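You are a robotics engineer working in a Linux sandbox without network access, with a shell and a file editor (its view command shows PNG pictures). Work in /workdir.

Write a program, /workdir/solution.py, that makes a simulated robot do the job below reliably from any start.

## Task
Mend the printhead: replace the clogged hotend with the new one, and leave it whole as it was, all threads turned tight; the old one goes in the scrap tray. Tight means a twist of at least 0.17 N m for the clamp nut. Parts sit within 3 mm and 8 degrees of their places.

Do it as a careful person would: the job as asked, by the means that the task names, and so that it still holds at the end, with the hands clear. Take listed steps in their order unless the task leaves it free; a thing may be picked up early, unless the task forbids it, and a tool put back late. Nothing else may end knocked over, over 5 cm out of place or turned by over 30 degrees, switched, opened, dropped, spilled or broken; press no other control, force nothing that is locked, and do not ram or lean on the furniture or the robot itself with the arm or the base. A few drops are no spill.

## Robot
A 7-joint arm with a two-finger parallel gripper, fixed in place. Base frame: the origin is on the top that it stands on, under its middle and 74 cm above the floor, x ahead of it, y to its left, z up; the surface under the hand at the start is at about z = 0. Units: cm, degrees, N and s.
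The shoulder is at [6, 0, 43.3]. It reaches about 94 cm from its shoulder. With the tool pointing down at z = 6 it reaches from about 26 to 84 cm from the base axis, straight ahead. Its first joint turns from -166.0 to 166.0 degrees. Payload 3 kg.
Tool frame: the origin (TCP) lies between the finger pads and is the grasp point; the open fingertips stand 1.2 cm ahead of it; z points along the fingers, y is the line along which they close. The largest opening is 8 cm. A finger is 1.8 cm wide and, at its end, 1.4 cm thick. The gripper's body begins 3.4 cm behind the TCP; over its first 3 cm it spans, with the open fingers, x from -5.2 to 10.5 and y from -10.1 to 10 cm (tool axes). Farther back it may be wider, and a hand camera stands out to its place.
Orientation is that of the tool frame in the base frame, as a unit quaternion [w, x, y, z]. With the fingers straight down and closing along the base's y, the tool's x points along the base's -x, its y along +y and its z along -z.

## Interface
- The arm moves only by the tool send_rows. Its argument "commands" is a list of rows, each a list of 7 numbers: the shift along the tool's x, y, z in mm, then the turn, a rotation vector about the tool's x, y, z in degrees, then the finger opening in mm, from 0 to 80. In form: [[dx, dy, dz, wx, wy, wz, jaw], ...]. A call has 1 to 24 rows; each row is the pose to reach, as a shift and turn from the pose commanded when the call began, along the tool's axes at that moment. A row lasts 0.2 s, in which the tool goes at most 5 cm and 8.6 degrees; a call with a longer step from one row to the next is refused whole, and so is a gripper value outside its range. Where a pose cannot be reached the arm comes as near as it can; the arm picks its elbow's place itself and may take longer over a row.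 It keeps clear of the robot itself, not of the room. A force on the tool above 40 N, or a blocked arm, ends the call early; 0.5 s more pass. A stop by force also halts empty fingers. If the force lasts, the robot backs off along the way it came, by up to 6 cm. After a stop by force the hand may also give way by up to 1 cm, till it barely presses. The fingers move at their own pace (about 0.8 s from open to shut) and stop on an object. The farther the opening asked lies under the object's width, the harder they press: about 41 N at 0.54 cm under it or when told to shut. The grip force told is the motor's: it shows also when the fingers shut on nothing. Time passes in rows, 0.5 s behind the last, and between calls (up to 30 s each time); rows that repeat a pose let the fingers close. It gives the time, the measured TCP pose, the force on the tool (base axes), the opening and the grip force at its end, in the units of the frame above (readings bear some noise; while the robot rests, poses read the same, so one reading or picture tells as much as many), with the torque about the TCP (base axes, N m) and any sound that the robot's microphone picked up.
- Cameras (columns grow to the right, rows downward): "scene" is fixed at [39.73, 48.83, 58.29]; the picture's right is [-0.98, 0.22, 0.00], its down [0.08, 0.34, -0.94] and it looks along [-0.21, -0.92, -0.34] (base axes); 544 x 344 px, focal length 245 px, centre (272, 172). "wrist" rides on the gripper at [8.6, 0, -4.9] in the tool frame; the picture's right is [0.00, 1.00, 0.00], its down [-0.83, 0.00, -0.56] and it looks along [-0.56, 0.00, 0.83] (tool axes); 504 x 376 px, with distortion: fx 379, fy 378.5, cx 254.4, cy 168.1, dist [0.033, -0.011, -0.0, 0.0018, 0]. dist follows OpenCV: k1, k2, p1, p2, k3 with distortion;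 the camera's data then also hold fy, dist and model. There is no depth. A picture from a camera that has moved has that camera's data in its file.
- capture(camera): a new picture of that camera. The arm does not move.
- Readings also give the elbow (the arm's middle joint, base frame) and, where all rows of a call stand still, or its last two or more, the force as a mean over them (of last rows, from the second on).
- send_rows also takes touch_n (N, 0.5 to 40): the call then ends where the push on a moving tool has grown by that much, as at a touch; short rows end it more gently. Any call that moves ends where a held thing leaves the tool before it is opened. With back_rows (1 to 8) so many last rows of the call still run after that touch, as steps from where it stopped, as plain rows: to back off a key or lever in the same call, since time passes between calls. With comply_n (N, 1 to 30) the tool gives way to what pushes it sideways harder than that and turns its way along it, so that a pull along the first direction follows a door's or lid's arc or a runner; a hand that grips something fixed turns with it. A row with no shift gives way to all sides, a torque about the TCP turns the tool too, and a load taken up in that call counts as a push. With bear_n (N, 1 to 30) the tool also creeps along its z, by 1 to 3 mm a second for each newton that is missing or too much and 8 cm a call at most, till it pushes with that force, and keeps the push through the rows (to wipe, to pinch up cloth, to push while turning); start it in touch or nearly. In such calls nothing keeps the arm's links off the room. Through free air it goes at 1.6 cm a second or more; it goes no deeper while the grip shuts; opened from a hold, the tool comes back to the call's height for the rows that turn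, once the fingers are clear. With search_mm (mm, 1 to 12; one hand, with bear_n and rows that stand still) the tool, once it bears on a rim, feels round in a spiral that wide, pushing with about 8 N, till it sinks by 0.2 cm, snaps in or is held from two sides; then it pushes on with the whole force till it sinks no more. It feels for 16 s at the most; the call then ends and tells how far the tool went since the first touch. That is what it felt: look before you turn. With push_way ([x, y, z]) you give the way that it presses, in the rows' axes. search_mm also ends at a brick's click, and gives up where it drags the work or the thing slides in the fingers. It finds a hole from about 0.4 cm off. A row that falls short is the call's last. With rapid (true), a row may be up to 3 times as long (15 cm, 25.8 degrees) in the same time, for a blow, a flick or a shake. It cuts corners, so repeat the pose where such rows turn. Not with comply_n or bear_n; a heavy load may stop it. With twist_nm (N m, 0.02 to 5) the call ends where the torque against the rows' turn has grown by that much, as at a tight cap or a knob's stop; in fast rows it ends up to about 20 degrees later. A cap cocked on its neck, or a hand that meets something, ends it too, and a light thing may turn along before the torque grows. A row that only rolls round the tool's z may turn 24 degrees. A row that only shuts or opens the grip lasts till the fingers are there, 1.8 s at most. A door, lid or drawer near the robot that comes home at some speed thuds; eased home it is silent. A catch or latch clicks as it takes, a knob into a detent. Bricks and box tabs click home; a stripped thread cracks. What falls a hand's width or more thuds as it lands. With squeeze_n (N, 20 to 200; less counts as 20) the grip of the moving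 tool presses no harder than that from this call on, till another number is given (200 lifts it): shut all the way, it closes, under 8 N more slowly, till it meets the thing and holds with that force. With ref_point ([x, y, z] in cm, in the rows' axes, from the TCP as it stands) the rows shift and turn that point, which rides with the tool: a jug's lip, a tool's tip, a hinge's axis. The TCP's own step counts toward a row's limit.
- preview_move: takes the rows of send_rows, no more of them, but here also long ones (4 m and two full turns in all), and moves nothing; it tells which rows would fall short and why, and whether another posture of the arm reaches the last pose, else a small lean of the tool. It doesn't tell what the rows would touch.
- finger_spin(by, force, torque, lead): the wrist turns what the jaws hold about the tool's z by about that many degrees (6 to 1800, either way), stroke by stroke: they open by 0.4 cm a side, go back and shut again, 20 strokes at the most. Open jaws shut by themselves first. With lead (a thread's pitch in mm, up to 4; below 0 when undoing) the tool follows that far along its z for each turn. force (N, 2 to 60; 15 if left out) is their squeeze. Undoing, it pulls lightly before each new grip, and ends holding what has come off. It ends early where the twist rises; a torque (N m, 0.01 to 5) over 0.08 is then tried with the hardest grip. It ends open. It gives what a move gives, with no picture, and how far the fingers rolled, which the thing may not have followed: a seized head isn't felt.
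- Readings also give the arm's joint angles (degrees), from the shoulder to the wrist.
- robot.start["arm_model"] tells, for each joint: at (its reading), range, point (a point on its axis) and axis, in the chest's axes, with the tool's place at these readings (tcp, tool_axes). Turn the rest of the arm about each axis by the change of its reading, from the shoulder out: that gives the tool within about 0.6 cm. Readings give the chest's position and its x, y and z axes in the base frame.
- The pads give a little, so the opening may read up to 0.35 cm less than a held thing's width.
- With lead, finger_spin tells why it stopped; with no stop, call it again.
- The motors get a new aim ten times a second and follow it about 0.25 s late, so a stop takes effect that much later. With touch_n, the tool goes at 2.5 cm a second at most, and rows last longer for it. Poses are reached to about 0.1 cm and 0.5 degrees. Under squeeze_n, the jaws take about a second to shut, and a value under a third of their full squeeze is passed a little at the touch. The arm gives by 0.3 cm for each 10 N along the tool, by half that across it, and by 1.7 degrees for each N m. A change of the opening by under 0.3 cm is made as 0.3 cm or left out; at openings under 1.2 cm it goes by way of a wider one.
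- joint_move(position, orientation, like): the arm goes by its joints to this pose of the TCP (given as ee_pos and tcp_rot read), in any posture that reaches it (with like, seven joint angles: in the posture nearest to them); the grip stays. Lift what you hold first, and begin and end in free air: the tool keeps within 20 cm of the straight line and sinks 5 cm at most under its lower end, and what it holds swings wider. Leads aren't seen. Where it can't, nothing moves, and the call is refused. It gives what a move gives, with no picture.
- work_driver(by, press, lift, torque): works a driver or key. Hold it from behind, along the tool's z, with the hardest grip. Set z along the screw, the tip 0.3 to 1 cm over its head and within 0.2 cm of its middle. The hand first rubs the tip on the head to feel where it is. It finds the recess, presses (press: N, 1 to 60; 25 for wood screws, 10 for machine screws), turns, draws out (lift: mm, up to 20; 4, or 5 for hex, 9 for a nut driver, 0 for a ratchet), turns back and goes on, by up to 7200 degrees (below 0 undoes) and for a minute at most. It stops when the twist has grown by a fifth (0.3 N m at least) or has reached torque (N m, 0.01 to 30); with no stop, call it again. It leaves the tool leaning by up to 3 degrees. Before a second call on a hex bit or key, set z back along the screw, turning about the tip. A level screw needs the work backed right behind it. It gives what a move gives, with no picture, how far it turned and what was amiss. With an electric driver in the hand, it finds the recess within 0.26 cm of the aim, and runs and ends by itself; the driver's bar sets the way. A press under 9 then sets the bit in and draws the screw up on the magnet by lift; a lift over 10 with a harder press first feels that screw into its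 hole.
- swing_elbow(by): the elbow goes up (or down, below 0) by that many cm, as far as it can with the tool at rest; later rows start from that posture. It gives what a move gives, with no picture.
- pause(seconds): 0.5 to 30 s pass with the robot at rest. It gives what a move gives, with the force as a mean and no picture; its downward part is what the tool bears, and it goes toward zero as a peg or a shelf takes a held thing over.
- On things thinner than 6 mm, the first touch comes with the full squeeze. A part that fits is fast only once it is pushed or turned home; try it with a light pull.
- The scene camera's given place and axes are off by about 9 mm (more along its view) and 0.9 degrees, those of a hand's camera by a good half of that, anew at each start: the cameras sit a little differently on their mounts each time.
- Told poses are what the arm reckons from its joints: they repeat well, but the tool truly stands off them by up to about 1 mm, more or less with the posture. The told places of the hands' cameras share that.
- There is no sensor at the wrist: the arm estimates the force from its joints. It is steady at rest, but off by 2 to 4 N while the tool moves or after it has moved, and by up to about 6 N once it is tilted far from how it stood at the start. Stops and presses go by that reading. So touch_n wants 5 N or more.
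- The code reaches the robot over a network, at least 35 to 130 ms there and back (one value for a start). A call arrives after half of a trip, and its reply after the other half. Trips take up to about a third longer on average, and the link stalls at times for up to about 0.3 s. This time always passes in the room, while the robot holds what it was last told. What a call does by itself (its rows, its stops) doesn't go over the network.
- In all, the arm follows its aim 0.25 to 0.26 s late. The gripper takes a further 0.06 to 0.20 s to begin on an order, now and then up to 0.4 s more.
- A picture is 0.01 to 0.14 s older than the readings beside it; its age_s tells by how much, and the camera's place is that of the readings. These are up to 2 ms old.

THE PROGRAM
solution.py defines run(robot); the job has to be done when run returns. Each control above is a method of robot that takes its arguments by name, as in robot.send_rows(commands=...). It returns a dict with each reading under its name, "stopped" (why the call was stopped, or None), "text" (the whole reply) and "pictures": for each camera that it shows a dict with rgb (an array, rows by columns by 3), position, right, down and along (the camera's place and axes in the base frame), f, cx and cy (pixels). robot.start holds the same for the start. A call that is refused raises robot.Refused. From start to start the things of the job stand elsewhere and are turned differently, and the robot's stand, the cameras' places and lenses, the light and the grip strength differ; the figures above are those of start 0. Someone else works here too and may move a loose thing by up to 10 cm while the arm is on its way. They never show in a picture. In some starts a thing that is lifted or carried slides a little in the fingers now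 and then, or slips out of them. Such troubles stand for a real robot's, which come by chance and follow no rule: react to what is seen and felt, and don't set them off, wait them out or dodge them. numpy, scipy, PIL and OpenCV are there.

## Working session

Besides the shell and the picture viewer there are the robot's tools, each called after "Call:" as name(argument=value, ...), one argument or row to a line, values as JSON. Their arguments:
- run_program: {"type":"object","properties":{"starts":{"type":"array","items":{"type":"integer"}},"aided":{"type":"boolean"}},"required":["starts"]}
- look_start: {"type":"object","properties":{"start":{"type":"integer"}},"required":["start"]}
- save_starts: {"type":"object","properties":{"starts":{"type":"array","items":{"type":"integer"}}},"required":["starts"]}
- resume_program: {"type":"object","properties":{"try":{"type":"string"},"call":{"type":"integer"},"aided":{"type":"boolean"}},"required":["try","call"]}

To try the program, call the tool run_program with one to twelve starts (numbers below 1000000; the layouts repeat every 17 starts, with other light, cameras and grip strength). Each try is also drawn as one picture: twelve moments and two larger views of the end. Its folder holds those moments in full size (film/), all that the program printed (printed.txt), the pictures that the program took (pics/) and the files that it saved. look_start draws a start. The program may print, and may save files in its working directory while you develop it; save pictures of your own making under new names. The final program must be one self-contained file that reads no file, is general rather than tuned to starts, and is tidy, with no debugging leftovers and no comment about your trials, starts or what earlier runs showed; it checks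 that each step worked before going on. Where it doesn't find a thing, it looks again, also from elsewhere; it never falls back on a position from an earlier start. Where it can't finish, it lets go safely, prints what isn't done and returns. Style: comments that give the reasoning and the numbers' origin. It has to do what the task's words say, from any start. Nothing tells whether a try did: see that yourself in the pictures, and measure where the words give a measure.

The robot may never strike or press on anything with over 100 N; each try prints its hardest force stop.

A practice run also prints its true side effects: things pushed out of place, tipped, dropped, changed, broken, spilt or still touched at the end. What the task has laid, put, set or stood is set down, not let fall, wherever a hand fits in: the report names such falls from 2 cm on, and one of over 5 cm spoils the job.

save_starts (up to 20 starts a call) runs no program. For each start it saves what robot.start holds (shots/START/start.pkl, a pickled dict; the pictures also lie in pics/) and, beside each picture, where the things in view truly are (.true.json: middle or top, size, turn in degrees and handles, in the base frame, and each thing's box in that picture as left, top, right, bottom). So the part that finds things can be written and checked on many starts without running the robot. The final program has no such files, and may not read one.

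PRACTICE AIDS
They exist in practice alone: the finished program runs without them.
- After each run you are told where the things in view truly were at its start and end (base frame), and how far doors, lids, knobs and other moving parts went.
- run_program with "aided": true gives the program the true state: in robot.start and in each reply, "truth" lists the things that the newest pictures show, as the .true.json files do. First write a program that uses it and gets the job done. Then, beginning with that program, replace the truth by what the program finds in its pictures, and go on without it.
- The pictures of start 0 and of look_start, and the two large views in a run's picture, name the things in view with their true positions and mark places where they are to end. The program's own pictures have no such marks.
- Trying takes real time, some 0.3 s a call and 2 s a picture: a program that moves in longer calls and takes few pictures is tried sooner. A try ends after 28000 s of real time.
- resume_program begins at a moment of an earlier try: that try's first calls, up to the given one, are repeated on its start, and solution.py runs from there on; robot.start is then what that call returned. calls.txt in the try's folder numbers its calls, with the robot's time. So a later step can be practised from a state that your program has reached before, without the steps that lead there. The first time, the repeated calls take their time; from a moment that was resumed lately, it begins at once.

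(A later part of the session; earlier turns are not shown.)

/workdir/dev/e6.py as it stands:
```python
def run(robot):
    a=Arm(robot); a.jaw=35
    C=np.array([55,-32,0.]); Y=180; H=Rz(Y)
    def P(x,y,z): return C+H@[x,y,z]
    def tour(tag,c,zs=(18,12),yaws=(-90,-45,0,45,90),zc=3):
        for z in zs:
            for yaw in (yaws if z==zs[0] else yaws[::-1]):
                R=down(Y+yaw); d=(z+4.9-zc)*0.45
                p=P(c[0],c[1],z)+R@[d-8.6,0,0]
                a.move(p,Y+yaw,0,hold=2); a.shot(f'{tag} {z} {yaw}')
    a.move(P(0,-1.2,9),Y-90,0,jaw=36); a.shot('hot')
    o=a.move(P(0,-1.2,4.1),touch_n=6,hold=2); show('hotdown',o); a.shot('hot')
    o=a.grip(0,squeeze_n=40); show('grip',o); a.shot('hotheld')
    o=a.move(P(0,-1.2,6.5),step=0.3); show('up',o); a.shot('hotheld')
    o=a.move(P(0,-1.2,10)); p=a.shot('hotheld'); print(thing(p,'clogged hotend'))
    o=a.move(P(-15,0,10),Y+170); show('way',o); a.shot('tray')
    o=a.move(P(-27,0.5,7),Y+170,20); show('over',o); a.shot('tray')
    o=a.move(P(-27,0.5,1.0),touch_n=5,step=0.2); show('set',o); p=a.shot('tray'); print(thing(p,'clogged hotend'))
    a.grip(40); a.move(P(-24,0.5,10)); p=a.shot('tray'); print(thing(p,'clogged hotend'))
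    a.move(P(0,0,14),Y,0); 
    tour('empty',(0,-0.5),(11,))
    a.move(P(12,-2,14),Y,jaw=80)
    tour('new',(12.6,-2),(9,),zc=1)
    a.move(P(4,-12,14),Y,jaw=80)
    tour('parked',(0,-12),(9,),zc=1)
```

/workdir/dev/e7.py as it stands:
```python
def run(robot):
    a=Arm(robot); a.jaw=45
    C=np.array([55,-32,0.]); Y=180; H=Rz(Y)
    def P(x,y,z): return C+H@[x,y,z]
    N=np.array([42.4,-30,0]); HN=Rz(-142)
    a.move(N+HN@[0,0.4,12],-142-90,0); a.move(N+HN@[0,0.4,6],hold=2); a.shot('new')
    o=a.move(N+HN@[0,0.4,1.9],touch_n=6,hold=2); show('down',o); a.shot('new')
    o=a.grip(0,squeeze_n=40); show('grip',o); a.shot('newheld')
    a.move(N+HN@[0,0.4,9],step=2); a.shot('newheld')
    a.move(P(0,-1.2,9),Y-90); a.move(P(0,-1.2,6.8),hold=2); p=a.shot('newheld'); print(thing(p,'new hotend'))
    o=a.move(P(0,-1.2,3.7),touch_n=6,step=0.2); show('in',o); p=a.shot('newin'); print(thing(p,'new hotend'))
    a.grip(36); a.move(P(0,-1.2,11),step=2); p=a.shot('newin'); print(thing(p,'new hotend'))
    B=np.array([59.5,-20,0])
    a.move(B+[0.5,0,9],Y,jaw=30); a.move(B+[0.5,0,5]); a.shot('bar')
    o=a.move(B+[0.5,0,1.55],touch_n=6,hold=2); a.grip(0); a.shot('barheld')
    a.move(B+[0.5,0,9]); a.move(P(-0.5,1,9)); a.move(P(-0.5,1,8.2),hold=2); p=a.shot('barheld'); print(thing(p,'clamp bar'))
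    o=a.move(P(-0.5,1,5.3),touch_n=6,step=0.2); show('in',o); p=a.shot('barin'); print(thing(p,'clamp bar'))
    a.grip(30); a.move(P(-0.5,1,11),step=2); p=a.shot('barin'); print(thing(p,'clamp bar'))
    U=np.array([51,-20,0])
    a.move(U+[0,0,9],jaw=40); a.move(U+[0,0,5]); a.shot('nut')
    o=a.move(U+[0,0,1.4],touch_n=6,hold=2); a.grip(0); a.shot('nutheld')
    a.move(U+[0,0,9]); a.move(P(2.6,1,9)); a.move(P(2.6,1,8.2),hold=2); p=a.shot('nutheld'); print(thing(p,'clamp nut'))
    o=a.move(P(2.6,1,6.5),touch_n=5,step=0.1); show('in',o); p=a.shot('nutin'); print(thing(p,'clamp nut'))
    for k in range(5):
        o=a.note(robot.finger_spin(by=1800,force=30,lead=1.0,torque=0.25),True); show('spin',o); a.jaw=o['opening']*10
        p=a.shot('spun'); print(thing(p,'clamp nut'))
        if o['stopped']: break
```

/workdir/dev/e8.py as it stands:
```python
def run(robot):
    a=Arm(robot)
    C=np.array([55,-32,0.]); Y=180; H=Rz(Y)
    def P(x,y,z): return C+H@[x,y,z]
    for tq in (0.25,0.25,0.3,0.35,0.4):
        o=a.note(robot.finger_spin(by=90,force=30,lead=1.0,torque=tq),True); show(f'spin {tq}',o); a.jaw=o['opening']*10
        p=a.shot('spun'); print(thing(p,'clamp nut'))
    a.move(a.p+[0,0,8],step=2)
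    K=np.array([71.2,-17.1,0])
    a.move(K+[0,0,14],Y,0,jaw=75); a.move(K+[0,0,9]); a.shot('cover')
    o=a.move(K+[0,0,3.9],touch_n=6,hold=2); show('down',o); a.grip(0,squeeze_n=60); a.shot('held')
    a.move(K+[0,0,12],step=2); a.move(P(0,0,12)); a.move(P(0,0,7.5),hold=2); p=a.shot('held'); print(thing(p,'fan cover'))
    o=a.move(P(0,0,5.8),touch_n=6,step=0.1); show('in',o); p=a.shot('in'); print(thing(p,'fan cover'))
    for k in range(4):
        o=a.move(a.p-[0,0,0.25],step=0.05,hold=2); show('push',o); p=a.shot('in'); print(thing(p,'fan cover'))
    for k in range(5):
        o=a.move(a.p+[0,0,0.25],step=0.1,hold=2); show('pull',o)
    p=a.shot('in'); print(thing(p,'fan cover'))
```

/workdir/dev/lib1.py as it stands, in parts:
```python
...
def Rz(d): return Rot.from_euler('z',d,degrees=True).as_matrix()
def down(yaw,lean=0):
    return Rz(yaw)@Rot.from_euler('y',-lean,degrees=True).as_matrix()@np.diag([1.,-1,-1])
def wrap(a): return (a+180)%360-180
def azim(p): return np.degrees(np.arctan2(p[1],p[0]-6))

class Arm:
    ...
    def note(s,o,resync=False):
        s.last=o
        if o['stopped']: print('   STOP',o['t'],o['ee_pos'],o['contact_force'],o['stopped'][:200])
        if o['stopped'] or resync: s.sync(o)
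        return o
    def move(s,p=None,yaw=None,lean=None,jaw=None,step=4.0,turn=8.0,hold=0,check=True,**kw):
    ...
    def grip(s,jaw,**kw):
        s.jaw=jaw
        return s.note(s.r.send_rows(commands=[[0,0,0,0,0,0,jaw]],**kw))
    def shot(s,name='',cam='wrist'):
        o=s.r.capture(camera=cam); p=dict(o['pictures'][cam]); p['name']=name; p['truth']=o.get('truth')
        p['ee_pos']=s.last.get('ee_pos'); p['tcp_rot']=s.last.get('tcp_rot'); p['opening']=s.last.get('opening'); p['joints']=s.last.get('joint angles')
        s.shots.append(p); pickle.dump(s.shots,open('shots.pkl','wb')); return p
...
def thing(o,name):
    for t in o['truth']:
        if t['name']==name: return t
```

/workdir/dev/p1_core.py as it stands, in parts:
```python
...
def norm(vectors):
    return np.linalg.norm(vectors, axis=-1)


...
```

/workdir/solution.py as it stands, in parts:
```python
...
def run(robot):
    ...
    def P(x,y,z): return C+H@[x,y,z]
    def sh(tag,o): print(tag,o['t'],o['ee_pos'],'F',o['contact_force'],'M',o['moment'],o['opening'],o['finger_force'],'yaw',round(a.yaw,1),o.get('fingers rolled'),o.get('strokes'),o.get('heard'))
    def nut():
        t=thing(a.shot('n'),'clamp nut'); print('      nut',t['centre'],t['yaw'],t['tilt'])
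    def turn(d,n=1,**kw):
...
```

View /workdir/pics/m.png

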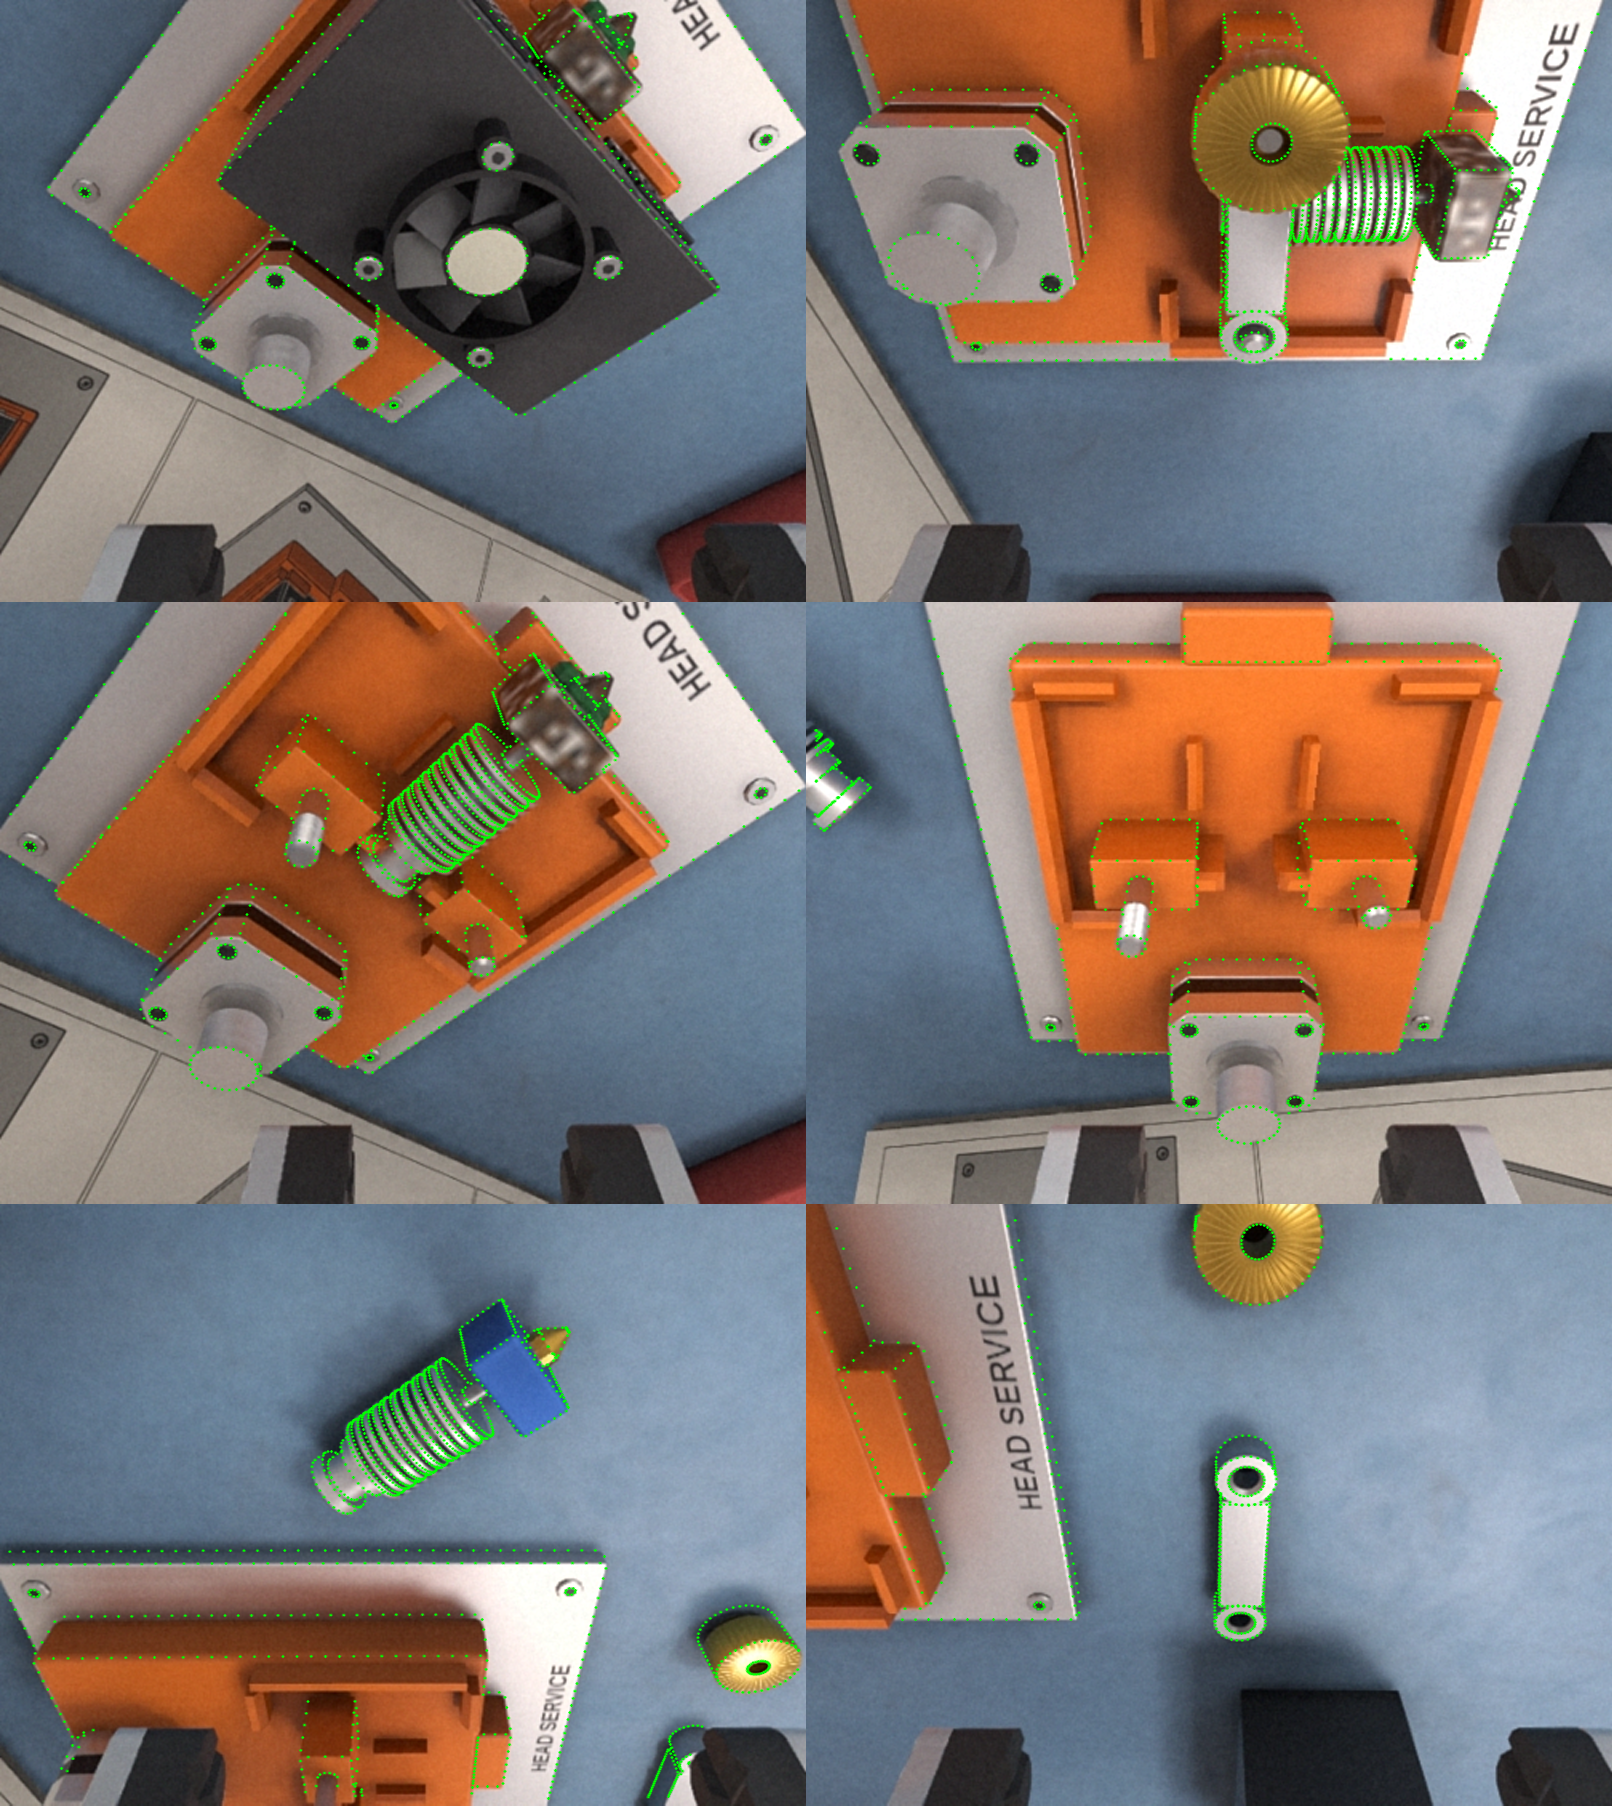

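```bash
cd /workdir/dev; cat > e10.py <<'EOF'
def run(robot):
    a=Arm(robot); known={}
    def see(tag):
        p=a.shot(tag)
        for t in p['truth']:
            if 'centre' in t or t['name'] not in known: known[t['name']]=t
        return p
    for t in robot.start['truth']: known[t['name']]=t
    t=known['fan cover']; C=np.array([*t['centre'][:2],0]); Y=t['yaw']; H=Rz(Y)
    def P(x,y,z): return C+H@[x,y,z]
    def look(q,z,yaw,tag,zc=3,k=0.5):
        a.move(np.r_[q[:2],z]+down(yaw)@[(z+4.9-zc)*k-8.6,0,0],yaw,0,hold=1); return see(tag)
    def inhand(name,tag):
        p=see(tag); t=thing(p,name)
        if t is None: print('   ',tag,name,'not seen',a.last['opening']); return
        print('   ',tag,name,'in tool',np.round(a.R.T@(t['centre']-np.array(a.last['ee_pos'])),2),'yaw',round(wrap(t['yaw']-a.yaw),1),'tilt',t['tilt'],'open',a.last['opening'],a.last['finger_force'],t['centre'],a.last.get('heard'))
        if a.last['opening']<0.5: raise RuntimeError('lost')
    def xy(name): return np.r_[known[name].get('centre',known[name].get('top'))[:2],0]
    def take(name,off,dyaw,z,jaw):
        for k in range(3):
            c=xy(name); yaw=known[name]['yaw']+dyaw if dyaw is not None else Y
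            look(c,max(z+7,11),yaw,'pre '+name,zc=z-1)
            if np.linalg.norm(xy(name)-c)<0.3: break
            print('MOVED',name,c,xy(name),known[name]['yaw'])
        q=c+Rz(known[name]['yaw'])@[*off,0]
        a.move(q+[0,0,max(z+7,11)],jaw=jaw); a.move(q+[0,0,z+2.5],hold=1); see('near '+name)
        if np.linalg.norm(xy(name)-c)>0.3: print('MOVED LATE',name,c,xy(name)); return take(name,off,dyaw,z,jaw)
        a.move(q+[0,0,z],touch_n=7,hold=1); a.grip(0,squeeze_n=200); inhand(name,'gripped')
    def lift(name,z):
        a.move(a.p+[0,0,1.5],step=0.3); a.move(np.r_[a.p[:2],z],step=2); inhand(name,'lifted')
    def put(name,q,yaw,zh,z,jaw,push=0,lean=0):
        a.move(np.r_[q[:2],a.p[2]],yaw,lean); a.move(np.r_[q[:2],zh],hold=1); inhand(name,'over')
        o=a.move(np.r_[q[:2],z-0.6],touch_n=6,step=0.2); inhand(name,'down')
        if push:
            o=a.move(a.p-[0,0,push],step=0.1,hold=1,check=False); print('push',o['contact_force'],o.get('heard')); a.move(a.p+[0,0,push],check=False)
        if jaw: a.grip(jaw); a.move(np.r_[q[:2],12],step=2); see('left '+name); print('   left',known[name]['centre'],known[name]['yaw'],known[name]['tilt'])
    a.move(np.r_[a.p[:2],38])
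    look(C,36,azim(C)+180,'overview')
    for yaw in (-90,0,90): look(P(0,1,0),20,Y+yaw,'cal')
    look(P(0,0,0),13,Y,'cal')
    N=H.T@(xy('new hotend')-C); print('new hotend local',N)
    take('fan cover',(0,0),0,6.1,72); lift('fan cover',12); put('fan cover',P(-14,-20,0),Y,5,3.9,75)
    take('clamp nut',(0,0),None,6.65,40) if 0 else None
    look(P(2.6,1,0),12,Y,'open'); a.move(P(2.6,1,9),jaw=40); a.move(P(2.6,1,6.65),touch_n=6,hold=1)
    for k in range(5):
        o=a.note(robot.finger_spin(by=-1800,force=30,lead=-1.0),True); print('spin',o['t'],o['ee_pos'],o['fingers rolled'],o['strokes'],o['opening']); a.jaw=o['opening']*10
        if o['stopped']: break
    a.jaw=0; inhand('clamp nut','off'); a.move(a.p+[0,0,2],step=1,squeeze_n=200); inhand('clamp nut','lifted'); put('clamp nut',P(-13,-3,0),Y,2.5,1.4,42)
    look(P(0,1,0),12,Y,'open'); take('clamp bar',(-0.5,0),0,5.6,30); lift('clamp bar',9); put('clamp bar',P(-3,-13,0),Y,2.5,1.5,32)
    take('clogged hotend',(0,0.4),-90,4.1,36); lift('clogged hotend',9)
    T=xy('scrap tray'); az=azim(T); q=T-Rz(az)@[2.2,0,0]; r=np.hypot(q[0]-6,q[1]); lean=float(np.clip((r-73)*2.2,0,24)); print('tray',r,lean)
    a.move(P(-14,0,9),az); see('tray')
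    put('clogged hotend',q,az,6,1.9,40,lean=lean); a.move(P(-10,0,14),Y,0)
    take('new hotend',(0,0.4),-90,1.9,42); lift('new hotend',9); put('new hotend',P(0,-1.2,0),Y-90,6.8,4.1,36)
    take('clamp bar',(-0.5,0),0,1.5,30); lift('clamp bar',9); put('clamp bar',P(-0.5,1,0),Y,8.2,5.6,30)
    take('clamp nut',(0,0),None,1.55,42); lift('clamp nut',9); put('clamp nut',P(2.6,1,0),Y,8.4,7.2,0)
    tot=0
    for k in range(4):
        o=a.note(robot.finger_spin(by=1800,force=30,lead=1.0,torque=0.25),True); tot+=o['fingers rolled']; print('spin',o['t'],o['ee_pos'],o['fingers rolled'],o['strokes'],o['opening']); a.jaw=o['opening']*10
        see('spun'); print('   ',known['clamp nut']['centre'],known['clamp nut']['yaw'])
        if o['stopped']: break
        a.move(P(2.6,1,max(6.7,7.3-tot/3600)),check=False)
    a.move(np.r_[a.p[:2],12],step=2)
    look(P(0,0,0),12,Y,'done')
    take('fan cover',(0,0),0,3.9,72); lift('fan cover',12); put('fan cover',P(0,0,0),Y,7.6,6.1,75,push=0.9)
EOF
cat lib1.py e10.py > ../solution.py
```

```text
(no output)
```

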